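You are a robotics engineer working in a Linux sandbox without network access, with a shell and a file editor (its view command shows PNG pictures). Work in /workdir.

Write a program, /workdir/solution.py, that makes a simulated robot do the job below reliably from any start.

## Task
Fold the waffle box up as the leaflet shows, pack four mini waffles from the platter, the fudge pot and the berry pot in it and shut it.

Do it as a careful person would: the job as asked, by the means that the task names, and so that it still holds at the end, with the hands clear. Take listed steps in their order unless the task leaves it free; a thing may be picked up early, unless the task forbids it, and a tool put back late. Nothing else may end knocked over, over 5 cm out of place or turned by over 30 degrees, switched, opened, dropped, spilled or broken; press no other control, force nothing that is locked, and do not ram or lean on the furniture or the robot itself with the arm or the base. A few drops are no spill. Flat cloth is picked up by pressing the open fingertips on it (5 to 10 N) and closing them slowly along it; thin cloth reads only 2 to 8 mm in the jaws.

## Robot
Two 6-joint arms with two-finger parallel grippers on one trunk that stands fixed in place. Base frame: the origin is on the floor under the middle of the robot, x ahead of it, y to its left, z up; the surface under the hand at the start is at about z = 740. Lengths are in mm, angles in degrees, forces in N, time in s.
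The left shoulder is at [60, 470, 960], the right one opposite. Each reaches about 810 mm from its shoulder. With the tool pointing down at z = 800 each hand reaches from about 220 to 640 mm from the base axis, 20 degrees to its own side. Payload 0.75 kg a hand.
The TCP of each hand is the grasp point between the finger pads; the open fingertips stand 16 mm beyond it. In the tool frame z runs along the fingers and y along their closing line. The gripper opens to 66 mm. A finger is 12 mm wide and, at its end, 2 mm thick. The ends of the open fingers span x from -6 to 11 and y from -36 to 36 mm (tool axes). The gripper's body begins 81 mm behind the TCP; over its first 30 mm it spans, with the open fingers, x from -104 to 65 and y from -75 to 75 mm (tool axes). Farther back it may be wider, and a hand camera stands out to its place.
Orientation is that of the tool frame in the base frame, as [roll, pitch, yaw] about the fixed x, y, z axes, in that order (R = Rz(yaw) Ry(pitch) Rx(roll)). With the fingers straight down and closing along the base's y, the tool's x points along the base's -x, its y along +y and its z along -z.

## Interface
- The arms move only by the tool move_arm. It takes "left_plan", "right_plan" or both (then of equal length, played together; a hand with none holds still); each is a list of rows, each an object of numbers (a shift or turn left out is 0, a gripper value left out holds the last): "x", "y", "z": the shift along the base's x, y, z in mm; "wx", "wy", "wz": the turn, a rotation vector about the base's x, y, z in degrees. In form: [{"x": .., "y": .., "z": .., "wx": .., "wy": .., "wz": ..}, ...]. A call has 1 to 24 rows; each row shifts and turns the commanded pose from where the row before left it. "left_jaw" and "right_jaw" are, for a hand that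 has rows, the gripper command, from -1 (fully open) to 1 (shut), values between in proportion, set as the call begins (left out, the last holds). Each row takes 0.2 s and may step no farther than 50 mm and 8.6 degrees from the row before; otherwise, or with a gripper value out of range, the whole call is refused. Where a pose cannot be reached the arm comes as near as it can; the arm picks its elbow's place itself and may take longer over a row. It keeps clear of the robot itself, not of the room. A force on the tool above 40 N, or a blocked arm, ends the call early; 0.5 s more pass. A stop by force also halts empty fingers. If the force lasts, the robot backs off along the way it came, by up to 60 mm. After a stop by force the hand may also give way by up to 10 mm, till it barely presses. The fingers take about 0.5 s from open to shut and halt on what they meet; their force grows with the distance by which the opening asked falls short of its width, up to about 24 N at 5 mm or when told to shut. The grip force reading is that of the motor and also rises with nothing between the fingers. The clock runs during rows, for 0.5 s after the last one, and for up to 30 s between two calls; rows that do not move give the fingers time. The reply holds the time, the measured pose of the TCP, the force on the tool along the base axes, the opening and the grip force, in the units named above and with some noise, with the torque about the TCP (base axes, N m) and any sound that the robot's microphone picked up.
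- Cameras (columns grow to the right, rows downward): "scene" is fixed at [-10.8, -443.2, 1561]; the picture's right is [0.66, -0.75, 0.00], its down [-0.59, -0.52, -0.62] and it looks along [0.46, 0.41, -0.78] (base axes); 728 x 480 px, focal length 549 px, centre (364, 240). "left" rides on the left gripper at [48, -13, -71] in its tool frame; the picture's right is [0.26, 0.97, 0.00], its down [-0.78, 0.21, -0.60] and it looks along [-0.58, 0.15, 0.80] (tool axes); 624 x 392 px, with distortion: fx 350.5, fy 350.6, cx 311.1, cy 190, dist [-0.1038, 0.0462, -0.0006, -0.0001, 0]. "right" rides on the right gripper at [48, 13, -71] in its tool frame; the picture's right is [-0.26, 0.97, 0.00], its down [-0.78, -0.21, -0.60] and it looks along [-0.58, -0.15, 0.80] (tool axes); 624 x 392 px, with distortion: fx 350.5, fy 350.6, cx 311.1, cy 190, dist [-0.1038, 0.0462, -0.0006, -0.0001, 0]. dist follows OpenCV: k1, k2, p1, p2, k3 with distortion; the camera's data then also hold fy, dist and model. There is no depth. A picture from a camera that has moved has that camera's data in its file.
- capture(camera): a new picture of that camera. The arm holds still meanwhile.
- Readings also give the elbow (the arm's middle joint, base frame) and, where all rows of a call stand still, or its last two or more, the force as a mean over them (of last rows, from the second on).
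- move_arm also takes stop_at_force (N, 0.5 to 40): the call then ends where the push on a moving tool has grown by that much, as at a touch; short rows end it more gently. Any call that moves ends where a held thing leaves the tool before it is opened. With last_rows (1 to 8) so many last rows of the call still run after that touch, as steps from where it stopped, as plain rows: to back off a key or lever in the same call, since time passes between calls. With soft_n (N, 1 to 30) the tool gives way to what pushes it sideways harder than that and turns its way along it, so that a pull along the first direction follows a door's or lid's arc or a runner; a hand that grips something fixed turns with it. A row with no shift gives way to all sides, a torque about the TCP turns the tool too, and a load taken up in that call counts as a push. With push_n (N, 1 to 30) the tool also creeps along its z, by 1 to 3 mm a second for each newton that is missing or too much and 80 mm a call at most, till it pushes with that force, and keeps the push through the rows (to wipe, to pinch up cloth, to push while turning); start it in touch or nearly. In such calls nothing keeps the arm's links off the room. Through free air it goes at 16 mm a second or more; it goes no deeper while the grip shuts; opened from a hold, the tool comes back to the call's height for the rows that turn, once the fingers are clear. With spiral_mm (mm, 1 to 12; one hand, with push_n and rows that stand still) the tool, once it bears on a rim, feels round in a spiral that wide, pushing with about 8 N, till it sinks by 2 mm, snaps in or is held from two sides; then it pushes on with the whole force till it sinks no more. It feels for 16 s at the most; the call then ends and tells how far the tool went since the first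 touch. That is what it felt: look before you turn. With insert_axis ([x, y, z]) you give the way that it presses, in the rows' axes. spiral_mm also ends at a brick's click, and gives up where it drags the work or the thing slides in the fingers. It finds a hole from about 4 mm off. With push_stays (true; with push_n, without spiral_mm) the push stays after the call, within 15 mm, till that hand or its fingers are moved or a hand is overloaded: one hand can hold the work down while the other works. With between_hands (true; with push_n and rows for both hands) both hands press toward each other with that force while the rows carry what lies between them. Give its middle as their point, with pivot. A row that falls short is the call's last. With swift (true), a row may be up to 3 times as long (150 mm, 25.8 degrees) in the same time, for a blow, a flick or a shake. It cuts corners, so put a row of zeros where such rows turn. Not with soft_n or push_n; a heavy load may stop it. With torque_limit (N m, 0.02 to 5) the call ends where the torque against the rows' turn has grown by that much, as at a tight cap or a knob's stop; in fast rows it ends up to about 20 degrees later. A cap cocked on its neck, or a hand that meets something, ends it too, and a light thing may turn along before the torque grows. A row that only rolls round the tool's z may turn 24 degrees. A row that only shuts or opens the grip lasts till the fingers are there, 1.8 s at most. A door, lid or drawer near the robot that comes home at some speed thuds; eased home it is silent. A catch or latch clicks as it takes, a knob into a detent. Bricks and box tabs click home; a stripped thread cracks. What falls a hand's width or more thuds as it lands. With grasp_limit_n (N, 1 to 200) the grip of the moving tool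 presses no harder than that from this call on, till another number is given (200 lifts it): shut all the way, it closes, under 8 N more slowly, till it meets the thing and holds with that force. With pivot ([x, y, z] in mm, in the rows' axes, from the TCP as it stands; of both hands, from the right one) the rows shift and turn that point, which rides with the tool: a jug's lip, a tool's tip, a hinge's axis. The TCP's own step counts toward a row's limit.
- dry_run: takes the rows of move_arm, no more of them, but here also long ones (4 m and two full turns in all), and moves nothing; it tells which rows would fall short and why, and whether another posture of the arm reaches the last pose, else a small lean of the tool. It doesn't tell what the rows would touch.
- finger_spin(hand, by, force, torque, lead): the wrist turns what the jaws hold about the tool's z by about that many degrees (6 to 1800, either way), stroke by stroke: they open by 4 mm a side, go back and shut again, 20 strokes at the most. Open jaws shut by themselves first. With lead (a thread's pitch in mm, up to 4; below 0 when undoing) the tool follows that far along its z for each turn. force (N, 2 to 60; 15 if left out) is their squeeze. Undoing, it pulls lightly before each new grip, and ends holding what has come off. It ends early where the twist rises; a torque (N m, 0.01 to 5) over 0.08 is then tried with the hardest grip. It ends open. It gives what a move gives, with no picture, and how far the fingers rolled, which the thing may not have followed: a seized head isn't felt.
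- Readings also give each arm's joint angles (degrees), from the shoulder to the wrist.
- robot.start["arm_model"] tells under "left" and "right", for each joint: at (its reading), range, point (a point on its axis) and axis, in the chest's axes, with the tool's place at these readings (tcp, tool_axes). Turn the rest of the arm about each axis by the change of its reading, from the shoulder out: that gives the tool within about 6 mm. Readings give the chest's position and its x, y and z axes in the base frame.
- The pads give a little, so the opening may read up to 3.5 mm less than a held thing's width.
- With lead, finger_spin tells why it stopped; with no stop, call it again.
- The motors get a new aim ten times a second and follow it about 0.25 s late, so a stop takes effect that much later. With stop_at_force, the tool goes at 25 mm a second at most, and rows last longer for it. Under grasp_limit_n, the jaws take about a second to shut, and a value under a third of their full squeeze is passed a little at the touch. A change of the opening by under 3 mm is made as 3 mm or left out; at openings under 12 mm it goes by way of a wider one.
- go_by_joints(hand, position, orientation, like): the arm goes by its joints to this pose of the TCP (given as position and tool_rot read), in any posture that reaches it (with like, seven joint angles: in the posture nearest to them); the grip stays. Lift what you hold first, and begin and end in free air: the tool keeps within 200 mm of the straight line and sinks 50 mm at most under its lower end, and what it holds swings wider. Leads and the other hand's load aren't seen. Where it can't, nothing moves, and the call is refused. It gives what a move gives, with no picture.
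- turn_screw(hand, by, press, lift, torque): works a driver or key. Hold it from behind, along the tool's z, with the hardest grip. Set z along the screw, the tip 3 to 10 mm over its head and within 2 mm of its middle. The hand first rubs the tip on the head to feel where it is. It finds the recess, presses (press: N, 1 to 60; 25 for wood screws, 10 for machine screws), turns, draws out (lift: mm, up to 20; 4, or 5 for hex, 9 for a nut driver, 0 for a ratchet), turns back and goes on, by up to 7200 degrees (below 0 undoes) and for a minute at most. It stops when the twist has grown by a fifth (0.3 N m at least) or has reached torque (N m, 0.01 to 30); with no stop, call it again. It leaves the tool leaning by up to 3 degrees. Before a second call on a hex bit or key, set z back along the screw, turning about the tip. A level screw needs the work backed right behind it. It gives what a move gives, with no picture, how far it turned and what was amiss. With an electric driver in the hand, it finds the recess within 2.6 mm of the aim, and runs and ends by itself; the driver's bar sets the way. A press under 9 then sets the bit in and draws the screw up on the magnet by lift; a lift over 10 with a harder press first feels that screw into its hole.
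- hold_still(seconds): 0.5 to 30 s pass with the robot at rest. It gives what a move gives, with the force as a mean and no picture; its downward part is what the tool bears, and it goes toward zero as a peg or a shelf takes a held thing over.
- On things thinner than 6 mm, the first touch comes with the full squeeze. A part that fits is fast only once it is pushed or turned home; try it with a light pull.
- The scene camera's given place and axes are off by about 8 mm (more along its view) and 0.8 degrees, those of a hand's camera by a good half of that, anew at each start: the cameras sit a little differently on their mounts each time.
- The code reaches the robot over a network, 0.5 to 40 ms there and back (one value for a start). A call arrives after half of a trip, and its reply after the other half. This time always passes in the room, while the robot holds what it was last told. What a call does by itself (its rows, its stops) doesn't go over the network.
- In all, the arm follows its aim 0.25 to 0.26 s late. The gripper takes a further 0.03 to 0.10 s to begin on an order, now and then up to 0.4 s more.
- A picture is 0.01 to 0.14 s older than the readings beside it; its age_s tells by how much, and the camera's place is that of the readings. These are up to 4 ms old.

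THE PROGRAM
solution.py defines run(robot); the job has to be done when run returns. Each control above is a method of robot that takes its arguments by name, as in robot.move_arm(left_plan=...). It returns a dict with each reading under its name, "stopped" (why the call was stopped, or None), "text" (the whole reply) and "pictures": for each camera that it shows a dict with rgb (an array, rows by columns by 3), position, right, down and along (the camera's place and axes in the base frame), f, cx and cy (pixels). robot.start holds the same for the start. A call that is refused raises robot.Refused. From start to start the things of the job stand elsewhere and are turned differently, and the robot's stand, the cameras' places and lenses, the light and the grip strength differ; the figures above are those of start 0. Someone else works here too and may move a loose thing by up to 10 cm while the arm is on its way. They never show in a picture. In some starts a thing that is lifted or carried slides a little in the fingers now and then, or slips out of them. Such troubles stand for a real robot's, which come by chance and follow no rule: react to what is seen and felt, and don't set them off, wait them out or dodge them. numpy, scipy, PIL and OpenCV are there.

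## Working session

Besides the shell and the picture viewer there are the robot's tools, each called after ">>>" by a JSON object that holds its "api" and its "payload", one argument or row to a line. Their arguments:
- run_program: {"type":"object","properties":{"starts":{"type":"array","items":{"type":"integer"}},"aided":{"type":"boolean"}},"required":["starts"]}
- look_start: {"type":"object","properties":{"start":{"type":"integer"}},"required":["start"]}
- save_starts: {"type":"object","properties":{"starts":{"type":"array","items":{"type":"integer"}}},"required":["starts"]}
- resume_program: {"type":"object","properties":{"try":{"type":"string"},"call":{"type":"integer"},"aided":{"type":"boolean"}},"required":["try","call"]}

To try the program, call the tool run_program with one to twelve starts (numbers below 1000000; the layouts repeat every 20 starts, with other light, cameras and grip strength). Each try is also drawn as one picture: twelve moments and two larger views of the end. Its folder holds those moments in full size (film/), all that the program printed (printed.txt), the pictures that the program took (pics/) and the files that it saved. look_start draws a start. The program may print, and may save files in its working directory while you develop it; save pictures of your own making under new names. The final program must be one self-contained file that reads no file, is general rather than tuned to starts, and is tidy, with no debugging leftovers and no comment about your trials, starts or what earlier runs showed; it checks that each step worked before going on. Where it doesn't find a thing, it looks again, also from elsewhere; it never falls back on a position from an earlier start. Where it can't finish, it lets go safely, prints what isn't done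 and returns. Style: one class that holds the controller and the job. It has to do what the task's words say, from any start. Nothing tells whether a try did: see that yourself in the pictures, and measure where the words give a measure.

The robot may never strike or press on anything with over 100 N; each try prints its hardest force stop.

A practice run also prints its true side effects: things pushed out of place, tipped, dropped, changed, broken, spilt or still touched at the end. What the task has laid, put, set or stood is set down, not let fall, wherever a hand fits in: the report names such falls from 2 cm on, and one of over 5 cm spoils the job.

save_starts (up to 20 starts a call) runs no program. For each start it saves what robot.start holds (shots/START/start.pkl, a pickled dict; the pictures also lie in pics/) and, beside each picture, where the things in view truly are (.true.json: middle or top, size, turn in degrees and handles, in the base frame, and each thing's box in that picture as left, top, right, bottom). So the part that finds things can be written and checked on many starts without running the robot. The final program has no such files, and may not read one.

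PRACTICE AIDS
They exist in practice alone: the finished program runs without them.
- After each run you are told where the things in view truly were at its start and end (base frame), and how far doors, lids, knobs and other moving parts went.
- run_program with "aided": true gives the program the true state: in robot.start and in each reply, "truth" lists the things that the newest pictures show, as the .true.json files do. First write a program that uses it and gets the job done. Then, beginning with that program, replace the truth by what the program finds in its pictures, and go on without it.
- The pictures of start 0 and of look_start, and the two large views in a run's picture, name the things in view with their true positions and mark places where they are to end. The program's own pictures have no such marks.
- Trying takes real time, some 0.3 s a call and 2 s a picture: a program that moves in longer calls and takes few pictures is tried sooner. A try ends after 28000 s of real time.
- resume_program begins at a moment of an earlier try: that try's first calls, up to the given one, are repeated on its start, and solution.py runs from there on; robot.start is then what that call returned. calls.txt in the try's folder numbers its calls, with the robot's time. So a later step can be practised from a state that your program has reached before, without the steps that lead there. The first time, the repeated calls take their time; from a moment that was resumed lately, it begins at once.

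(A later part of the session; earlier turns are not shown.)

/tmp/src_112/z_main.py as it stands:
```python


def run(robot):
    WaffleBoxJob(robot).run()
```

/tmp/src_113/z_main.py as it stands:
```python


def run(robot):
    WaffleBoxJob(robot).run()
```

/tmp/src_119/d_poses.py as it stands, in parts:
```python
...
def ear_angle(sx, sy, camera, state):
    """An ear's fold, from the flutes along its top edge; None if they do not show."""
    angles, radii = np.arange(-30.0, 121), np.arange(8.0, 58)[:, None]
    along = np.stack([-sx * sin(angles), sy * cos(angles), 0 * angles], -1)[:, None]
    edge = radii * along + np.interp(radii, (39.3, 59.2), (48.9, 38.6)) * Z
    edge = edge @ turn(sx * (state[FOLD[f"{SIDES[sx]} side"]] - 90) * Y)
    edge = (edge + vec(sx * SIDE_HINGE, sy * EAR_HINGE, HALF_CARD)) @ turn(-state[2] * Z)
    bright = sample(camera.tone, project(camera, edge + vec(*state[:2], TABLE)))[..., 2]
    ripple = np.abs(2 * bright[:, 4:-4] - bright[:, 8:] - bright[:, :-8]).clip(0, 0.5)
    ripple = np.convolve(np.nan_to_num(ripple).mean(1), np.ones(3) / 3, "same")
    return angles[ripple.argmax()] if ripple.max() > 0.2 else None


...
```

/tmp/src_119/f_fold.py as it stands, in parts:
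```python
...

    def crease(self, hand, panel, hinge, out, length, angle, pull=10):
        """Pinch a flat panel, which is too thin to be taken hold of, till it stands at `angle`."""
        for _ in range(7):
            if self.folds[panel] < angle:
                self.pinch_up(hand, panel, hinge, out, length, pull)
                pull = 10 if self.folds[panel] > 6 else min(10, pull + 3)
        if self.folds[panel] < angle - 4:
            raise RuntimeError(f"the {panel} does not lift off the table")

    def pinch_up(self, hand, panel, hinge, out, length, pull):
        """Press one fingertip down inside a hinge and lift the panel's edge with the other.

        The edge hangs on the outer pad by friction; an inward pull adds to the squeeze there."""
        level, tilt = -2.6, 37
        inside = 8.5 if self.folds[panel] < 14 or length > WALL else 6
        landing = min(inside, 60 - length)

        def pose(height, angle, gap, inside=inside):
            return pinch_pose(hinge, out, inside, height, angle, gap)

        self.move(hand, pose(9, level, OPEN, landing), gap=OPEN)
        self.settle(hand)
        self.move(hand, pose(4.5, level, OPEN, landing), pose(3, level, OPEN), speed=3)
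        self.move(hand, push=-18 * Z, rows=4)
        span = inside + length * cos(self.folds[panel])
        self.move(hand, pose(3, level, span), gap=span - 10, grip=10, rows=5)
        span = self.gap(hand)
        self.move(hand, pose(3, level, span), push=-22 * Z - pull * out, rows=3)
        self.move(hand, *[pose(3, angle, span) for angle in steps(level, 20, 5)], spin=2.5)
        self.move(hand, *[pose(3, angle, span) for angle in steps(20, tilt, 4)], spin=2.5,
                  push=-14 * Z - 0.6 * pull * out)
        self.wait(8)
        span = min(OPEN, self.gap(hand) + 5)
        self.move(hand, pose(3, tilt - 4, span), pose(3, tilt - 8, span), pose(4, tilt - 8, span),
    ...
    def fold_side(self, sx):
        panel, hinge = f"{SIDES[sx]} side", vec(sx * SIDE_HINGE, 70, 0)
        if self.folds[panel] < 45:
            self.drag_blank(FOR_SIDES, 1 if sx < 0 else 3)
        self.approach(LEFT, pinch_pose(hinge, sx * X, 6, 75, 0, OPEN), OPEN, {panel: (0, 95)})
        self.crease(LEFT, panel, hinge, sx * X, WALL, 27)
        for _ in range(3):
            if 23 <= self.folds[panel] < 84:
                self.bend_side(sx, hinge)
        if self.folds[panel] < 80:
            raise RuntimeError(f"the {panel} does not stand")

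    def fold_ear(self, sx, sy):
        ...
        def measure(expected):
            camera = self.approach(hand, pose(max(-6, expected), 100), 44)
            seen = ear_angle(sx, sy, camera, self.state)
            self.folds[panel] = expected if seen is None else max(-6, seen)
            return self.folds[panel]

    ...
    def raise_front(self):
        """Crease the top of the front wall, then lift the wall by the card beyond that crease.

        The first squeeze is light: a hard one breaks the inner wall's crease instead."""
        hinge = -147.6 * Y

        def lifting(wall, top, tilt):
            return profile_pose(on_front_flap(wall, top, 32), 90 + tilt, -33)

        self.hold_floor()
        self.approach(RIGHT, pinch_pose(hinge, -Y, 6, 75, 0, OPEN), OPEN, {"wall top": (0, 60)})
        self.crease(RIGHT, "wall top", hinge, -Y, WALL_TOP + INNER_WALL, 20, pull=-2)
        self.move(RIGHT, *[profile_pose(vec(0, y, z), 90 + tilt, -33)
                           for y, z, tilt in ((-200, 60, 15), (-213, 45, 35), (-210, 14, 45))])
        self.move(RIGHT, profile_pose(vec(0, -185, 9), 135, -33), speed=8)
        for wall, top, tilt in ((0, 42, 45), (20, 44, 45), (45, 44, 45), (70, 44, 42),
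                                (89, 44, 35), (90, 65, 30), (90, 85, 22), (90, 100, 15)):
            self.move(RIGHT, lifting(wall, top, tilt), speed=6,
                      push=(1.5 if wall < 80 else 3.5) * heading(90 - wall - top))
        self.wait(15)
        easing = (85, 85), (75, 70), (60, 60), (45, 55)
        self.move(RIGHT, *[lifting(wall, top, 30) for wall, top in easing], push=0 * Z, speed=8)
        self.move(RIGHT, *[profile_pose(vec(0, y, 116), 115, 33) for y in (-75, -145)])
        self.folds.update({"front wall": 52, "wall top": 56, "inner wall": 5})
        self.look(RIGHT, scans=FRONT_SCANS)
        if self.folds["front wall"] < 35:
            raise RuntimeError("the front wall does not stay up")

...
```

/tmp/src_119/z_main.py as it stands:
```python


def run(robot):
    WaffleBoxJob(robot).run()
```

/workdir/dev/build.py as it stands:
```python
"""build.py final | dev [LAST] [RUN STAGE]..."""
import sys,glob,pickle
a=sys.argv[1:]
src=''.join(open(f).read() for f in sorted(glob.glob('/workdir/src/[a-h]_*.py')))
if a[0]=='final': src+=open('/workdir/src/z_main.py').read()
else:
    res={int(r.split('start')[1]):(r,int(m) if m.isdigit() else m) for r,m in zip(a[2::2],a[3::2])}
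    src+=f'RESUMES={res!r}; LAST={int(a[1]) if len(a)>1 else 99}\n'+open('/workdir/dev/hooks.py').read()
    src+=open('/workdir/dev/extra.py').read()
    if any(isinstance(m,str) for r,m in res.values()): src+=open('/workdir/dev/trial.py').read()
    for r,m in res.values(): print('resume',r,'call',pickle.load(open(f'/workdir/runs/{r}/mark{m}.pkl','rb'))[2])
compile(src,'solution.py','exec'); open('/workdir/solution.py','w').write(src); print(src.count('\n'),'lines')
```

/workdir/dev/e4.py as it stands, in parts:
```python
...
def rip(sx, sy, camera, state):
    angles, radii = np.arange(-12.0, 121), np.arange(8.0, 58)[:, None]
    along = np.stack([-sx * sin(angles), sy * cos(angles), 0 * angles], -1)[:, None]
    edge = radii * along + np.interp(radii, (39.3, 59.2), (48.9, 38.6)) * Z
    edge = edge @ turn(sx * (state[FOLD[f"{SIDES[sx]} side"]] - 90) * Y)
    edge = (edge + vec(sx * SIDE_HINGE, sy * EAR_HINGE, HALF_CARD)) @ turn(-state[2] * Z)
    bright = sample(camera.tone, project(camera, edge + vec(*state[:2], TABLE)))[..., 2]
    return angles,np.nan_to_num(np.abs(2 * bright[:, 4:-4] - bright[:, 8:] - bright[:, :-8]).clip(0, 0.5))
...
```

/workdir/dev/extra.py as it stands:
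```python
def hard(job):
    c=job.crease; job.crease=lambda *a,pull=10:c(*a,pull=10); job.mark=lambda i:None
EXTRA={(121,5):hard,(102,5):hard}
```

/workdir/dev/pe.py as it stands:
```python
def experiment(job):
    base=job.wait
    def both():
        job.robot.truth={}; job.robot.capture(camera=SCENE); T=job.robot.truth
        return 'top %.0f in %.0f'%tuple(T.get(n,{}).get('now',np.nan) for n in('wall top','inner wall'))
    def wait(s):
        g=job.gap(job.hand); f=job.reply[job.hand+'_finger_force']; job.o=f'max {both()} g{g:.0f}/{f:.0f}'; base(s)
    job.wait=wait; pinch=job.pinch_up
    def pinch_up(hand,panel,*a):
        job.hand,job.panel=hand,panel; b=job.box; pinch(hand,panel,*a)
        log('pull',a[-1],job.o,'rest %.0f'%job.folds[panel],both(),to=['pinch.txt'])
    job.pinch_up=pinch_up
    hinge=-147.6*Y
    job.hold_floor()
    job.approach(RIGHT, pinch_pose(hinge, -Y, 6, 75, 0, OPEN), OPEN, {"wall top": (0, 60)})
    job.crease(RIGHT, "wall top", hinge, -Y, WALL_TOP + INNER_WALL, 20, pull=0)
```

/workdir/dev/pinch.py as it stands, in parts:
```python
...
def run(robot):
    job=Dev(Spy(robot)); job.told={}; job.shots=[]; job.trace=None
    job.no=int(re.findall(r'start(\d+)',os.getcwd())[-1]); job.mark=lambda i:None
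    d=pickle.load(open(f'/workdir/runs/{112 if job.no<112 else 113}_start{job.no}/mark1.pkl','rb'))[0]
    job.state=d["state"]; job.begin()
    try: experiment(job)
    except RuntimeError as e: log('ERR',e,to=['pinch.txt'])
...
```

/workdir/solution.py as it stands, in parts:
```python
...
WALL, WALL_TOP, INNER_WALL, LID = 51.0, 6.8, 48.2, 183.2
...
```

```bash
cd /workdir && python3 - <<'EOF'
p='src/d_poses.py'; s=open(p).read()
s=s.replace('np.convolve(np.nan_to_num(ripple).mean(1), np.ones(3) / 3, "same")','np.convolve(np.median(np.nan_to_num(ripple), 1), np.ones(3) / 3, "same")').replace('np.arange(-30.0, 121)','np.arange(-12.0, 121)')
open(p,'w').write(s)
p='src/f_fold.py'; s=open(p).read()
s=s.replace('''            seen = ear_angle(sx, sy, camera, self.state)
''','''            seen = ear_angle(sx, sy, camera, self.state) if expected > 0 else None
''').replace('''            self.folds[panel] = expected if seen is None else max(-6, seen)
''','''            self.folds[panel] = max(-6, expected if seen is None else seen)
''')
old=s[s.index('    def crease(self'):s.index('        level, tilt = -2.6, 37')]
new='''    def crease(self, hand, panel, hinge, out, length, angle, squeezes):
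        """Pinch a flat panel, which is too thin to be taken hold of, till it stands at `angle`."""
        for squeeze in squeezes:
            if self.folds[panel] < angle:
                self.pinch_up(hand, panel, hinge, out, length, squeeze)
        if self.folds[panel] < angle - 4:
            raise RuntimeError(f"the {panel} does not lift off the table")

    def pinch_up(self, hand, panel, hinge, out, length, squeeze):
        """Press one fingertip down inside a hinge and lift the panel's edge with the other.

        The edge hangs on the outer pad by friction; beyond 10 N, the squeeze on it comes from
        pulling the hand inward."""
        grip, pull = min(10, squeeze), 2 * max(0, squeeze - 10)
'''
s=s.replace(old,new).replace("gap=span - 10, grip=10, rows=5)","gap=span - 10, grip=grip, rows=7)")
s=s.replace("WALL_TOP + INNER_WALL, 20, pull=-2)","WALL_TOP + INNER_WALL, 20,\n                    (5, 7, 9, 11, 13, 15, 15, 15))").replace("sx * X, WALL, 27)","sx * X, WALL, 27, [15] * 6)")
open(p,'w').write(s)
EOF
sed -i "s/20, pull=0)/20, (5, 7, 9, 11, 13, 15, 15, 15))/" dev/pe.py
sed -i "s#f'/workdir/runs/{112 if job.no<112 else 113}_start{job.no}/mark1.pkl'#sorted(__import__('glob').glob(f'/workdir/runs/11[239]_start{job.no}/mark1.pkl'))[-1]#" dev/pinch.py
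echo 'EXTRA={}' > dev/extra.py
python3 dev/build.py dev && cat dev/pinch.py dev/pe.py >> solution.py
```

```text
1879 lines
```

>>> {"api": "run_program", "payload": {
  "starts": [114,119,121,127,120],
  "aided": true
}}

```text
start 114: the program ran to its end; ended at 116 s after 76 calls; force stops 0; side effects: wx box is still touched; picture: runs/120_start114/film.png
truly, at the start (base frame, mm): waffle box middle [436.0, 101.0, 741.0], turned -7.0 degrees; mini waffle middle [437.0, -352.0, 758.0], turned -81.0 degrees; waffle box inside top [437.0, 102.0, 743.0], turned -7.0 degrees; mini waffle middle [521.0, -334.0, 758.0], turned -75.0 degrees; mini waffle middle [419.0, -270.0, 758.0], turned -76.0 degrees; mini waffle middle [503.0, -252.0, 758.0], turned -80.0 degrees; fudge pot middle [587.0, -234.0, 764.0], turned -69.0 degrees; berry pot middle [605.0, -316.0, 764.0], turned -89.0 degrees; waffle box left front ear middle [306.0, -7.0, 741.0], turned to -0.0 degrees (shut 90.0, open 0.0); waffle box left side middle [320.0, 115.0, 741.0], turned to 0.0 degrees (shut 90.0, open 0.0); waffle box front wall middle [422.0, -21.0, 741.0], turned to -0.0 degrees (shut 90.0, open 0.0); waffle box wall top middle [418.0, -49.0, 741.0], turned to -0.0 degrees (shut 90.0, open 0.0); waffle box inner wall middle [415.0, -78.0, 741.0], turned to 0.0 degrees (shut 90.0, open 0.0); platter middle [511.0, -293.0, 744.0], turned -78.0 degrees; waffle box right front ear middle [538.0, -35.0, 741.0], turned to -0.0 degrees (shut 90.0, open 0.0); waffle box left back ear middle [335.0, 236.0, 741.0], turned to 0.0 degrees (shut 90.0, open 0.0)
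truly, at the end (base frame, mm): waffle box middle [353.0, 46.0, 741.0], turned -9.0 degrees; mini waffle middle [437.0, -352.0, 758.0], turned -81.0 degrees; waffle box inside top [353.0, 47.0, 743.0], turned -9.0 degrees; mini waffle middle [521.0, -334.0, 758.0], turned -75.0 degrees; mini waffle middle [419.0, -270.0, 758.0], turned -76.0 degrees; mini waffle middle [503.0, -252.0, 758.0], turned -80.0 degrees; fudge pot middle [587.0, -234.0, 764.0], turned -69.0 degrees; berry pot middle [605.0, -316.0, 764.0], turned -89.0 degrees; waffle box inner wall middle [325.0, -128.0, 756.0], turned to 0.2 degrees (shut 90.0, open 0.0); waffle box back wall middle [373.0, 166.0, 741.0], turned to 0.1 degrees (shut 90.0, open 0.0); waffle box wall top middle [329.0, -103.0, 743.0], turned to 27.3 degrees (shut 90.0, open 0.0); waffle box front wall middle [333.0, -75.0, 741.0], turned to -0.0 degrees (shut 90.0, open 0.0); waffle box left back ear middle [257.0, 185.0, 742.0], turned to 0.1 degrees (shut 90.0, open 0.0); waffle box right back ear middle [488.0, 147.0, 742.0], turned to 0.1 degrees (shut 90.0, open 0.0); waffle box left side middle [237.0, 65.0, 742.0], turned to 0.2 degrees (shut 90.0, open 0.0); waffle box right side middle [469.0, 27.0, 742.0], turned to 0.1 degrees (shut 90.0, open 0.0)
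truly, parts that move: waffle box left front ear turns from 90 (shut) to 0 (open) degrees: -0 at the start, -0 to 0.1 on the way, 0.1 at the end; waffle box left side turns from 90 (shut) to 0 (open) degrees: 0 at the start, 0 to 0.2 on the way, 0.2 at the end; waffle box front wall turns from 90 (shut) to 0 (open) degrees: -0 at the start, -0.2 to -0 on the way, -0 at the end; waffle box wall top turns from 90 (shut) to 0 (open) degrees: -0 at the start, -0 to 52.2 on the way, 27.3 at the end; waffle box inner wall turns from 90 (shut) to 0 (open) degrees: 0 at the start, -1.2 to 14.5 on the way, 0.2 at the end; waffle box right front ear turns from 90 (shut) to 0 (open) degrees: -0 at the start, -0 to 0.1 on the way, 0 at the end; waffle box left back ear turns from 90 (shut) to 0 (open) degrees: 0 at the start, 0 to 0.1 on the way, 0.1 at the end; waffle box left lid wing turns from 90 (shut) to 0 (open) degrees: 0 at the start, 0 to 0.2 on the way, 0.2 at the end

start 119: the program ran to its end; ended at 88 s after 58 calls; force stops 0; side effects: wx box is still touched; picture: runs/120_start119/film.png
truly, at the start (base frame, mm): waffle box middle [451.0, 22.0, 741.0], turned -5.0 degrees; mini waffle middle [465.0, -320.0, 758.0], turned -80.0 degrees; waffle box inside top [451.0, 23.0, 743.0], turned -5.0 degrees; mini waffle middle [379.0, -331.0, 758.0], turned -86.0 degrees; mini waffle middle [455.0, -237.0, 758.0], turned -85.0 degrees; mini waffle middle [369.0, -247.0, 758.0], turned -81.0 degrees; fudge pot middle [540.0, -227.0, 764.0], turned -74.0 degrees; berry pot middle [550.0, -310.0, 764.0], turned -94.0 degrees; waffle box left side middle [334.0, 31.0, 741.0], turned to 0.0 degrees (shut 90.0, open 0.0); waffle box left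 front ear middle [325.0, -91.0, 741.0], turned to -0.0 degrees (shut 90.0, open 0.0); waffle box left back ear middle [344.0, 153.0, 741.0], turned to 0.0 degrees (shut 90.0, open 0.0); waffle box front wall middle [441.0, -100.0, 741.0], turned to -0.0 degrees (shut 90.0, open 0.0); waffle box back wall middle [461.0, 144.0, 741.0], turned to -0.0 degrees (shut 90.0, open 0.0); waffle box wall top middle [439.0, -129.0, 741.0], turned to -0.0 degrees (shut 90.0, open 0.0); platter middle [459.0, -279.0, 744.0], turned -83.0 degrees; waffle box inner wall middle [437.0, -157.0, 741.0], turned to 0.0 degrees (shut 90.0, open 0.0)
truly, at the end (base frame, mm): waffle box middle [366.0, 46.0, 741.0], turned -8.0 degrees; mini waffle middle [465.0, -320.0, 758.0], turned -80.0 degrees; waffle box inside top [366.0, 48.0, 743.0], turned -8.0 degrees; mini waffle middle [379.0, -331.0, 758.0], turned -86.0 degrees; mini waffle middle [455.0, -237.0, 758.0], turned -85.0 degrees; mini waffle middle [369.0, -247.0, 758.0], turned -81.0 degrees; fudge pot middle [540.0, -227.0, 764.0], turned -74.0 degrees; berry pot middle [550.0, -310.0, 764.0], turned -94.0 degrees; waffle box inner wall middle [340.0, -129.0, 753.0], turned to -0.8 degrees (shut 90.0, open 0.0); waffle box back wall middle [384.0, 167.0, 741.0], turned to 0.1 degrees (shut 90.0, open 0.0); waffle box wall top middle [344.0, -103.0, 743.0], turned to 21.7 degrees (shut 90.0, open 0.0); waffle box front wall middle [348.0, -75.0, 741.0], turned to -0.0 degrees (shut 90.0, open 0.0); waffle box left back ear middle [268.0, 184.0, 742.0], turned to 0.1 degrees (shut 90.0, open 0.0); waffle box right back ear middle [500.0, 149.0, 742.0], turned to 0.1 degrees (shut 90.0, open 0.0); waffle box left side middle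 [250.0, 63.0, 742.0], turned to 0.1 degrees (shut 90.0, open 0.0); waffle box right side middle [482.0, 29.0, 742.0], turned to 0.1 degrees (shut 90.0, open 0.0)
truly, parts that move: waffle box left side turns from 90 (shut) to 0 (open) degrees: 0 at the start, 0 to 0.1 on the way, 0.1 at the end; waffle box left front ear turns from 90 (shut) to 0 (open) degrees: -0 at the start, -0 to 0.1 on the way, 0.1 at the end; waffle box left back ear turns from 90 (shut) to 0 (open) degrees: 0 at the start, 0 to 0.1 on the way, 0.1 at the end; waffle box front wall turns from 90 (shut) to 0 (open) degrees: -0 at the start, -0.2 to -0 on the way, -0 at the end; waffle box back wall turns from 90 (shut) to 0 (open) degrees: -0 at the start, -0.1 to 0.1 on the way, 0.1 at the end; waffle box wall top turns from 90 (shut) to 0 (open) degrees: -0 at the start, -0 to 44.1 on the way, 21.7 at the end; waffle box inner wall turns from 90 (shut) to 0 (open) degrees: 0 at the start, -1.3 to 14.6 on the way, -0.8 at the end; waffle box left lid wing turns from 90 (shut) to 0 (open) degrees: 0 at the start, 0 to 0.2 on the way, 0.2 at the end

start 121: the program ran to its end; ended at 92 s after 60 calls; force stops 0; side effects: wx box is still touched; picture: runs/120_start121/film.png
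truly, at the start (base frame, mm): waffle box middle [486.0, 53.0, 741.0], turned -7.0 degrees; mini waffle middle [416.0, -368.0, 758.0], turned -79.0 degrees; waffle box inside top [486.0, 55.0, 743.0], turned -7.0 degrees; mini waffle middle [479.0, -266.0, 758.0], turned -78.0 degrees; mini waffle middle [499.0, -348.0, 758.0], turned -73.0 degrees; mini waffle middle [395.0, -287.0, 758.0], turned -74.0 degrees; fudge pot middle [562.0, -245.0, 764.0], turned -67.0 degrees; berry pot middle [582.0, -327.0, 764.0], turned -87.0 degrees; waffle box left front ear middle [355.0, -55.0, 741.0], turned to -0.0 degrees (shut 90.0, open 0.0); waffle box left side middle [369.0, 66.0, 741.0], turned to 0.0 degrees (shut 90.0, open 0.0); waffle box front wall middle [472.0, -69.0, 741.0], turned to -0.0 degrees (shut 90.0, open 0.0); waffle box wall top middle [468.0, -97.0, 741.0], turned to -0.0 degrees (shut 90.0, open 0.0); waffle box left back ear middle [383.0, 187.0, 741.0], turned to 0.0 degrees (shut 90.0, open 0.0); platter middle [488.0, -307.0, 744.0], turned -76.0 degrees; waffle box inner wall middle [465.0, -126.0, 741.0], turned to 0.0 degrees (shut 90.0, open 0.0); waffle box back wall middle [500.0, 174.0, 741.0], turned to -0.0 degrees (shut 90.0, open 0.0)
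truly, at the end (base frame, mm): waffle box middle [367.0, 47.0, 741.0], turned -9.0 degrees; mini waffle middle [416.0, -368.0, 758.0], turned -79.0 degrees; waffle box inside top [368.0, 48.0, 743.0], turned -9.0 degrees; mini waffle middle [479.0, -266.0, 758.0], turned -78.0 degrees; mini waffle middle [499.0, -348.0, 758.0], turned -73.0 degrees; mini waffle middle [395.0, -287.0, 758.0], turned -74.0 degrees; fudge pot middle [562.0, -245.0, 764.0], turned -67.0 degrees; berry pot middle [582.0, -327.0, 764.0], turned -87.0 degrees; waffle box inner wall middle [340.0, -128.0, 754.0], turned to 0.6 degrees (shut 90.0, open 0.0); waffle box back wall middle [387.0, 167.0, 741.0], turned to 0.1 degrees (shut 90.0, open 0.0); waffle box wall top middle [344.0, -102.0, 743.0], turned to 22.6 degrees (shut 90.0, open 0.0); waffle box front wall middle [348.0, -74.0, 741.0], turned to -0.0 degrees (shut 90.0, open 0.0); waffle box right back ear middle [502.0, 149.0, 742.0], turned to 0.1 degrees (shut 90.0, open 0.0); waffle box right side middle [483.0, 28.0, 742.0], turned to 0.1 degrees (shut 90.0, open 0.0); waffle box left back ear middle [271.0, 185.0, 742.0], turned to 0.1 degrees (shut 90.0, open 0.0); waffle box left side middle [252.0, 65.0, 742.0], turned to 0.1 degrees (shut 90.0, open 0.0)
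truly, parts that move: waffle box left front ear turns from 90 (shut) to 0 (open) degrees: -0 at the start, -0 to 0.1 on the way, 0.1 at the end; waffle box left side turns from 90 (shut) to 0 (open) degrees: 0 at the start, 0 to 0.1 on the way, 0.1 at the end; waffle box front wall turns from 90 (shut) to 0 (open) degrees: -0 at the start, -0.2 to -0 on the way, -0 at the end; waffle box wall top turns from 90 (shut) to 0 (open) degrees: -0 at the start, -0 to 44.1 on the way, 22.6 at the end; waffle box left back ear turns from 90 (shut) to 0 (open) degrees: 0 at the start, 0 to 0.1 on the way, 0.1 at the end; waffle box inner wall turns from 90 (shut) to 0 (open) degrees: 0 at the start, -1.1 to 14.6 on the way, 0.6 at the end; waffle box back wall turns from 90 (shut) to 0 (open) degrees: -0 at the start, -0.1 to 0.1 on the way, 0.1 at the end; waffle box left lid wing turns from 90 (shut) to 0 (open) degrees: 0 at the start, 0 to 0.2 on the way, 0.2 at the end

start 127: the program ran to its end; ended at 90 s after 58 calls; force stops 0; side effects: wx box is still touched; picture: runs/120_start127/film.png
truly, at the start (base frame, mm): waffle box middle [439.0, 25.0, 741.0], turned 20.0 degrees; mini waffle middle [343.0, -276.0, 758.0], turned -80.0 degrees; waffle box inside top [439.0, 27.0, 743.0], turned 20.0 degrees; mini waffle middle [355.0, -359.0, 758.0], turned -85.0 degrees; mini waffle middle [440.0, -347.0, 758.0], turned -79.0 degrees; mini waffle middle [428.0, -264.0, 758.0], turned -84.0 degrees; fudge pot middle [513.0, -252.0, 764.0], turned -73.0 degrees; berry pot middle [525.0, -335.0, 764.0], turned -93.0 degrees; platter middle [433.0, -306.0, 744.0], turned -82.0 degrees; waffle box left side middle [329.0, -15.0, 741.0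], turned to 0.0 degrees (shut 90.0, open 0.0); waffle box left back ear middle [287.0, 99.0, 741.0], turned to 0.0 degrees (shut 90.0, open 0.0); waffle box left front ear middle [372.0, -130.0, 741.0], turned to -0.0 degrees (shut 90.0, open 0.0); waffle box back wall middle [397.0, 140.0, 741.0], turned to -0.0 degrees (shut 90.0, open 0.0); waffle box front wall middle [482.0, -89.0, 741.0], turned to -0.0 degrees (shut 90.0, open 0.0); waffle box left lid wing middle [254.0, 216.0, 741.0], turned to 0.0 degrees (shut 90.0, open 0.0); waffle box wall top middle [492.0, -116.0, 741.0], turned to -0.0 degrees (shut 90.0, open 0.0)
truly, at the end (base frame, mm): waffle box middle [367.0, 54.0, 741.0], turned -3.0 degrees; mini waffle middle [343.0, -276.0, 758.0], turned -80.0 degrees; waffle box inside top [367.0, 56.0, 743.0], turned -3.0 degrees; mini waffle middle [355.0, -359.0, 758.0], turned -85.0 degrees; mini waffle middle [440.0, -347.0, 758.0], turned -79.0 degrees; mini waffle middle [428.0, -264.0, 758.0], turned -84.0 degrees; fudge pot middle [513.0, -252.0, 764.0], turned -73.0 degrees; berry pot middle [525.0, -335.0, 764.0], turned -93.0 degrees; waffle box inner wall middle [359.0, -123.0, 753.0], turned to 0.2 degrees (shut 90.0, open 0.0); waffle box back wall middle [373.0, 176.0, 741.0], turned to 0.1 degrees (shut 90.0, open 0.0); waffle box wall top middle [360.0, -97.0, 743.0], turned to 20.4 degrees (shut 90.0, open 0.0); waffle box front wall middle [361.0, -68.0, 741.0], turned to -0.0 degrees (shut 90.0, open 0.0); waffle box right back ear middle [490.0, 170.0, 742.0], turned to 0.1 degrees (shut 90.0, open 0.0); waffle box right side middle [484.0, 49.0, 742.0], turned to 0.1 degrees (shut 90.0, open 0.0); waffle box left back ear middle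 [256.0, 181.0, 742.0], turned to 0.1 degrees (shut 90.0, open 0.0); waffle box left side middle [250.0, 60.0, 742.0], turned to 0.2 degrees (shut 90.0, open 0.0)
truly, parts that move: waffle box left side turns from 90 (shut) to 0 (open) degrees: 0 at the start, 0 to 0.2 on the way, 0.2 at the end; waffle box left back ear turns from 90 (shut) to 0 (open) degrees: 0 at the start, 0 to 0.1 on the way, 0.1 at the end; waffle box left front ear turns from 90 (shut) to 0 (open) degrees: -0 at the start, -0 to 0.1 on the way, 0.1 at the end; waffle box back wall turns from 90 (shut) to 0 (open) degrees: -0 at the start, -0 to 0.1 on the way, 0.1 at the end; waffle box front wall turns from 90 (shut) to 0 (open) degrees: -0 at the start, -0.2 to -0 on the way, -0 at the end; waffle box left lid wing turns from 90 (shut) to 0 (open) degrees: 0 at the start, 0 to 0.1 on the way, 0.1 at the end; waffle box wall top turns from 90 (shut) to 0 (open) degrees: -0 at the start, -0 to 42.3 on the way, 20.4 at the end; waffle box lid flap turns from 90 (shut) to 0 (open) degrees: 0 at the start, 0 to 0.2 on the way, 0.2 at the end

start 120: the program ran to its end; ended at 94 s after 60 calls; force stops 0; side effects: wx box is still touched; picture: runs/120_start120/film.png
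truly, at the start (base frame, mm): waffle box middle [478.0, 57.0, 741.0], turned 1.0 degrees; mini waffle middle [482.0, -252.0, 758.0], turned -79.0 degrees; waffle box inside top [478.0, 59.0, 743.0], turned 1.0 degrees; mini waffle middle [417.0, -353.0, 758.0], turned -80.0 degrees; mini waffle middle [501.0, -334.0, 758.0], turned -74.0 degrees; mini waffle middle [398.0, -272.0, 758.0], turned -75.0 degrees; fudge pot middle [566.0, -233.0, 764.0], turned -68.0 degrees; berry pot middle [585.0, -315.0, 764.0], turned -88.0 degrees; platter middle [490.0, -293.0, 744.0], turned -77.0 degrees; waffle box left side middle [361.0, 55.0, 741.0], turned to 0.0 degrees (shut 90.0, open 0.0); waffle box left front ear middle [363.0, -67.0, 741.0], turned to -0.0 degrees (shut 90.0, open 0.0); waffle box inner wall middle [481.0, -123.0, 741.0], turned to 0.0 degrees (shut 90.0, open 0.0); waffle box left back ear middle [359.0, 177.0, 741.0], turned to 0.0 degrees (shut 90.0, open 0.0); waffle box wall top middle [480.0, -94.0, 741.0], turned to -0.0 degrees (shut 90.0, open 0.0); waffle box front wall middle [480.0, -65.0, 741.0], turned to -0.0 degrees (shut 90.0, open 0.0); waffle box back wall middle [476.0, 179.0, 741.0], turned to -0.0 degrees (shut 90.0, open 0.0)
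truly, at the end (base frame, mm): waffle box middle [359.0, 51.0, 741.0], turned -8.0 degrees; mini waffle middle [482.0, -252.0, 758.0], turned -79.0 degrees; waffle box inside top [360.0, 52.0, 743.0], turned -8.0 degrees; mini waffle middle [417.0, -353.0, 758.0], turned -80.0 degrees; mini waffle middle [501.0, -334.0, 758.0], turned -74.0 degrees; mini waffle middle [398.0, -272.0, 758.0], turned -75.0 degrees; fudge pot middle [566.0, -233.0, 764.0], turned -68.0 degrees; berry pot middle [585.0, -315.0, 764.0], turned -88.0 degrees; waffle box inner wall middle [335.0, -125.0, 753.0], turned to -0.7 degrees (shut 90.0, open 0.0); waffle box back wall middle [376.0, 172.0, 741.0], turned to 0.1 degrees (shut 90.0, open 0.0); waffle box wall top middle [339.0, -99.0, 743.0], turned to 21.8 degrees (shut 90.0, open 0.0); waffle box front wall middle [343.0, -71.0, 741.0], turned to -0.0 degrees (shut 90.0, open 0.0); waffle box right back ear middle [492.0, 155.0, 742.0], turned to 0.1 degrees (shut 90.0, open 0.0); waffle box left back ear middle [260.0, 187.0, 742.0], turned to 0.1 degrees (shut 90.0, open 0.0); waffle box right side middle [476.0, 34.0, 742.0], turned to 0.1 degrees (shut 90.0, open 0.0); waffle box left side middle [243.0, 67.0, 742.0], turned to 0.2 degrees (shut 90.0, open 0.0)
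truly, parts that move: waffle box left side turns from 90 (shut) to 0 (open) degrees: 0 at the start, 0 to 0.2 on the way, 0.2 at the end; waffle box left front ear turns from 90 (shut) to 0 (open) degrees: -0 at the start, -0 to 0.1 on the way, 0.1 at the end; waffle box inner wall turns from 90 (shut) to 0 (open) degrees: 0 at the start, -1.3 to 14.3 on the way, -0.7 at the end; waffle box left back ear turns from 90 (shut) to 0 (open) degrees: 0 at the start, 0 to 0.1 on the way, 0.1 at the end; waffle box wall top turns from 90 (shut) to 0 (open) degrees: -0 at the start, -0 to 44.3 on the way, 21.8 at the end; waffle box front wall turns from 90 (shut) to 0 (open) degrees: -0 at the start, -0.2 to 0.1 on the way, -0 at the end; waffle box back wall turns from 90 (shut) to 0 (open) degrees: -0 at the start, -0.1 to 0.1 on the way, 0.1 at the end; waffle box left lid wing turns from 90 (shut) to 0 (open) degrees: 0 at the start, 0 to 0.2 on the way, 0.2 at the end
```

```bash
cd /workdir && for d in runs/120_start*; do echo $d; cat $d/pinch.txt | cut -c1-220 | tail -22; done
```

```text
runs/120_start114
pull 5 max top 32 in 14 g59/2 rest 10 top 13 in -1
pull 7 max top 40 in 12 g53/2 rest 16 top 19 in -0
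pull 9 max top 52 in 12 g52/2 rest 24 top 27 in 0
runs/120_start119
pull 5 max top 31 in 15 g57/3 rest 11 top 13 in -1
pull 7 max top 44 in 13 g55/4 rest 21 top 22 in -1
runs/120_start120
pull 5 max top 31 in 14 g57/4 rest 12 top 13 in -1
pull 7 max top 44 in 13 g54/5 rest 21 top 22 in -1
runs/120_start121
pull 5 max top 32 in 15 g58/3 rest 12 top 13 in -1
pull 7 max top 44 in 13 g53/3 rest 22 top 23 in 1
runs/120_start127
pull 5 max top 31 in 15 g58/6 rest 12 top 13 in -1
pull 7 max top 42 in 13 g53/5 rest 21 top 20 in 0
```

```bash
cd /workdir && python3 dev/build.py final && awk 'length>100' solution.py | head; rm -rf /tmp/src_121; cp -r src /tmp/src_121
```

```text
1751 lines
```

>>> {"api": "run_program", "payload": {
  "starts": [1000,1001,1002,1003,1004,1005,1006,1007,1008,1009,1010,1011]
}}

```text
start 1000: the program ran to its end; ended at 1567 s after 862 calls; force stops 0; side effects: none; picture: runs/121_start1000/film.png
truly, at the start (base frame, mm): waffle box middle [478.0, 57.0, 741.0], turned 1.0 degrees; mini waffle middle [482.0, -252.0, 758.0], turned -79.0 degrees; waffle box inside top [478.0, 59.0, 743.0], turned 1.0 degrees; mini waffle middle [417.0, -353.0, 758.0], turned -80.0 degrees; mini waffle middle [501.0, -334.0, 758.0], turned -74.0 degrees; mini waffle middle [398.0, -272.0, 758.0], turned -75.0 degrees; fudge pot middle [566.0, -233.0, 764.0], turned -68.0 degrees; berry pot middle [585.0, -315.0, 764.0], turned -88.0 degrees; waffle box left front ear middle [363.0, -67.0, 741.0], turned to -0.0 degrees (shut 90.0, open 0.0); waffle box left side middle [361.0, 55.0, 741.0], turned to 0.0 degrees (shut 90.0, open 0.0); waffle box left back ear middle [359.0, 177.0, 741.0], turned to 0.0 degrees (shut 90.0,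 open 0.0); waffle box front wall middle [480.0, -65.0, 741.0], turned to -0.0 degrees (shut 90.0, open 0.0); waffle box wall top middle [480.0, -94.0, 741.0], turned to -0.0 degrees (shut 90.0, open 0.0); waffle box inner wall middle [481.0, -123.0, 741.0], turned to 0.0 degrees (shut 90.0, open 0.0); platter middle [490.0, -293.0, 744.0], turned -77.0 degrees; waffle box back wall middle [476.0, 179.0, 741.0], turned to -0.0 degrees (shut 90.0, open 0.0)
truly, at the end (base frame, mm): waffle box middle [366.0, -33.0, 741.0], turned 4.0 degrees; platter middle [490.0, -293.0, 744.0], turned -77.0 degrees; waffle box wall top middle [372.0, -126.0, 793.0], turned to 88.3 degrees (shut 90.0, open 0.0); waffle box front wall middle [372.0, -130.0, 767.0], turned to 89.4 degrees (shut 90.0, open 0.0); waffle box inner wall middle [372.0, -123.0, 768.0], turned to 90.9 degrees (shut 90.0, open 0.0); waffle box lid flap middle [372.0, -118.0, 771.0], turned to 87.2 degrees (shut 90.0, open 0.0); waffle box back wall middle [360.0, 64.0, 767.0], turned to 87.5 degrees (shut 90.0, open 0.0); waffle box lid middle [366.0, -26.0, 792.0], turned to 92.5 degrees (shut 90.0, open 0.0); waffle box left side middle [275.0, -39.0, 767.0], turned to 90.7 degrees (shut 90.0, open 0.0); waffle box left lid wing middle [279.0, -35.0, 772.0], turned to 89.4 degrees (shut 90.0, open 0.0)
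truly, parts that move: waffle box left front ear turns from 90 (shut) to 0 (open) degrees: -0 at the start, -17.5 to 146.9 on the way, 89.6 at the end; waffle box left side turns from 90 (shut) to 0 (open) degrees: 0 at the start, 0 to 143.8 on the way, 90.7 at the end; waffle box left back ear turns from 90 (shut) to 0 (open) degrees: 0 at the start, -17.8 to 146.5 on the way, 90 at the end; waffle box front wall turns from 90 (shut) to 0 (open) degrees: -0 at the start, -0.2 to 90.7 on the way, 89.4 at the end; waffle box wall top turns from 90 (shut) to 0 (open) degrees: -0 at the start, -0 to 98.3 on the way, 88.3 at the end; waffle box inner wall turns from 90 (shut) to 0 (open) degrees: 0 at the start, -1.4 to 110.2 on the way, 90.9 at the end; waffle box back wall turns from 90 (shut) to 0 (open) degrees: -0 at the start, -0.9 to 90.5 on the way, 87.5 at the end; waffle box left lid wing turns from 90 (shut) to 0 (open) degrees: 0 at the start, -1.6 to 150.2 on the way, 89.4 at the end
The box is folded, packed and shut.

start 1001: the program ran to its end; ended at 1694 s after 932 calls; force stops 0; side effects: none; picture: runs/121_start1001/film.png
truly, at the start (base frame, mm): waffle box middle [486.0, 53.0, 741.0], turned -7.0 degrees; mini waffle middle [416.0, -368.0, 758.0], turned -79.0 degrees; waffle box inside top [486.0, 55.0, 743.0], turned -7.0 degrees; mini waffle middle [479.0, -266.0, 758.0], turned -78.0 degrees; mini waffle middle [499.0, -348.0, 758.0], turned -73.0 degrees; mini waffle middle [395.0, -287.0, 758.0], turned -74.0 degrees; fudge pot middle [562.0, -245.0, 764.0], turned -67.0 degrees; berry pot middle [582.0, -327.0, 764.0], turned -87.0 degrees; platter middle [488.0, -307.0, 744.0], turned -76.0 degrees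; waffle box left side middle [369.0, 66.0, 741.0], turned to 0.0 degrees (shut 90.0, open 0.0); waffle box left front ear middle [355.0, -55.0, 741.0], turned to -0.0 degrees (shut 90.0, open 0.0); waffle box left back ear middle [383.0, 187.0, 741.0], turned to 0.0 degrees (shut 90.0, open 0.0); waffle box front wall middle [472.0, -69.0, 741.0], turned to -0.0 degrees (shut 90.0, open 0.0); waffle box inner wall middle [465.0, -126.0, 741.0], turned to 0.0 degrees (shut 90.0, open 0.0); waffle box wall top middle [468.0, -97.0, 741.0], turned to -0.0 degrees (shut 90.0, open 0.0); waffle box back wall middle [500.0, 174.0, 741.0], turned to -0.0 degrees (shut 90.0, open 0.0)
truly, at the end (base frame, mm): waffle box middle [374.0, -29.0, 741.0], turned 3.0 degrees; platter middle [488.0, -307.0, 744.0], turned -76.0 degrees; waffle box wall top middle [378.0, -122.0, 793.0], turned to 86.9 degrees (shut 90.0, open 0.0); waffle box front wall middle [379.0, -125.0, 767.0], turned to 89.4 degrees (shut 90.0, open 0.0); waffle box inner wall middle [378.0, -118.0, 768.0], turned to 92.3 degrees (shut 90.0, open 0.0); waffle box back wall middle [368.0, 69.0, 767.0], turned to 87.6 degrees (shut 90.0, open 0.0); waffle box lid middle [373.0, -22.0, 791.0], turned to 93.4 degrees (shut 90.0, open 0.0); waffle box left side middle [282.0, -33.0, 767.0], turned to 90.1 degrees (shut 90.0, open 0.0); waffle box left lid wing middle [286.0, -29.0, 771.0], turned to 89.2 degrees (shut 90.0, open 0.0)
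truly, parts that move: waffle box left side turns from 90 (shut) to 0 (open) degrees: 0 at the start, -0.1 to 144.1 on the way, 90.1 at the end; waffle box left front ear turns from 90 (shut) to 0 (open) degrees: -0 at the start, -18.3 to 147.1 on the way, 89.6 at the end; waffle box left back ear turns from 90 (shut) to 0 (open) degrees: 0 at the start, -18.6 to 146.8 on the way, 90 at the end; waffle box front wall turns from 90 (shut) to 0 (open) degrees: -0 at the start, -0.2 to 90.7 on the way, 89.4 at the end; waffle box inner wall turns from 90 (shut) to 0 (open) degrees: 0 at the start, -1.3 to 102.7 on the way, 92.3 at the end; waffle box wall top turns from 90 (shut) to 0 (open) degrees: -0 at the start, -0 to 97.9 on the way, 86.9 at the end; waffle box back wall turns from 90 (shut) to 0 (open) degrees: -0 at the start, -1.1 to 90.5 on the way, 87.6 at the end; waffle box left lid wing turns from 90 (shut) to 0 (open) degrees: 0 at the start, -1.6 to 150.2 on the way, 89.2 at the end
While trying to shut the box: the lid does not stay down.
While trying to shut the box: the lid does not stay down.
While trying to shut the box: the lid does not stay down.
While trying to shut the box: the lid does not stay down.
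Not done: shut the box.

start 1002: the program ran to its end; ended at 1511 s after 851 calls; force stops 0; side effects: none; picture: runs/121_start1002/film.png
truly, at the start (base frame, mm): waffle box middle [441.0, 104.0, 741.0], turned -8.0 degrees; mini waffle middle [466.0, -248.0, 758.0], turned -94.0 degrees; waffle box inside top [441.0, 106.0, 743.0], turned -8.0 degrees; mini waffle middle [378.0, -329.0, 758.0], turned -95.0 degrees; mini waffle middle [464.0, -332.0, 758.0], turned -89.0 degrees; mini waffle middle [381.0, -245.0, 758.0], turned -90.0 degrees; fudge pot middle [552.0, -251.0, 764.0], turned -83.0 degrees; berry pot middle [550.0, -335.0, 764.0], turned -103.0 degrees; waffle box left front ear middle [307.0, 0.0, 741.0], turned to -0.0 degrees (shut 90.0, open 0.0); waffle box left side middle [325.0, 121.0, 741.0], turned to 0.0 degrees (shut 90.0, open 0.0); waffle box front wall middle [423.0, -17.0, 741.0], turned to -0.0 degrees (shut 90.0, open 0.0); waffle box wall top middle [419.0, -45.0, 741.0], turned to -0.0 degrees (shut 90.0, open 0.0); waffle box inner wall middle [415.0, -74.0, 741.0], turned to 0.0 degrees (shut 90.0, open 0.0); platter middle [464.0, -290.0, 744.0], turned -92.0 degrees; waffle box left back ear middle [342.0, 241.0, 741.0], turned to 0.0 degrees (shut 90.0, open 0.0); waffle box right front ear middle [539.0, -34.0, 741.0], turned to -0.0 degrees (shut 90.0, open 0.0)
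truly, at the end (base frame, mm): waffle box middle [372.0, -29.0, 741.0], turned 4.0 degrees; waffle box inside top [372.0, -27.0, 743.0], turned 4.0 degrees; platter middle [464.0, -290.0, 744.0], turned -92.0 degrees; waffle box wall top middle [379.0, -122.0, 793.0], turned to 85.5 degrees (shut 90.0, open 0.0); waffle box front wall middle [379.0, -125.0, 767.0], turned to 89.5 degrees (shut 90.0, open 0.0); waffle box inner wall middle [379.0, -118.0, 768.0], turned to 93.7 degrees (shut 90.0, open 0.0); waffle box back wall middle [365.0, 69.0, 767.0], turned to 87.6 degrees (shut 90.0, open 0.0); waffle box lid middle [372.0, -22.0, 789.0], turned to 94.4 degrees (shut 90.0, open 0.0); waffle box left side middle [281.0, -35.0, 767.0], turned to 90.2 degrees (shut 90.0, open 0.0); waffle box left lid wing middle [285.0, -30.0, 769.0], turned to 89.4 degrees (shut 90.0, open 0.0)
truly, parts that move: waffle box left front ear turns from 90 (shut) to 0 (open) degrees: -0 at the start, -18.2 to 147 on the way, 89.6 at the end; waffle box left side turns from 90 (shut) to 0 (open) degrees: 0 at the start, 0 to 144.1 on the way, 90.2 at the end; waffle box front wall turns from 90 (shut) to 0 (open) degrees: -0 at the start, -0.2 to 90.6 on the way, 89.5 at the end; waffle box wall top turns from 90 (shut) to 0 (open) degrees: -0 at the start, -0 to 98.4 on the way, 85.5 at the end; waffle box inner wall turns from 90 (shut) to 0 (open) degrees: 0 at the start, -1.3 to 108.6 on the way, 93.7 at the end; waffle box left back ear turns from 90 (shut) to 0 (open) degrees: 0 at the start, -18.5 to 146.9 on the way, 90 at the end; waffle box right front ear turns from 90 (shut) to 0 (open) degrees: -0 at the start, -18.2 to 145.7 on the way, 89.6 at the end; waffle box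 left lid wing turns from 90 (shut) to 0 (open) degrees: 0 at the start, -1.1 to 150.6 on the way, 89.4 at the end
The box is folded, packed and shut.

start 1003: the program ran to its end; ended at 1588 s after 901 calls; force stops 0; side effects: none; picture: runs/121_start1003/film.png
truly, at the start (base frame, mm): waffle box middle [473.0, 55.0, 741.0], turned -14.0 degrees; mini waffle middle [399.0, -221.0, 758.0], turned -96.0 degrees; waffle box inside top [473.0, 56.0, 743.0], turned -14.0 degrees; mini waffle middle [387.0, -305.0, 758.0], turned -101.0 degrees; mini waffle middle [472.0, -317.0, 758.0], turned -95.0 degrees; mini waffle middle [484.0, -234.0, 758.0], turned -100.0 degrees; fudge pot middle [569.0, -246.0, 764.0], turned -89.0 degrees; berry pot middle [557.0, -329.0, 764.0], turned -109.0 degrees; platter middle [477.0, -275.0, 744.0], turned -98.0 degrees; waffle box left front ear middle [329.0, -35.0, 741.0], turned to -0.0 degrees (shut 90.0, open 0.0); waffle box left side middle [359.0, 84.0, 741.0], turned to 0.0 degrees (shut 90.0, open 0.0); waffle box front wall middle [442.0, -64.0, 741.0], turned to -0.0 degrees (shut 90.0, open 0.0); waffle box wall top middle [435.0, -92.0, 741.0], turned to -0.0 degrees (shut 90.0, open 0.0); waffle box left back ear middle [389.0, 202.0, 741.0], turned to 0.0 degrees (shut 90.0, open 0.0); waffle box inner wall middle [428.0, -119.0, 741.0], turned to 0.0 degrees (shut 90.0, open 0.0); waffle box back wall middle [503.0, 173.0, 741.0], turned to -0.0 degrees (shut 90.0, open 0.0)
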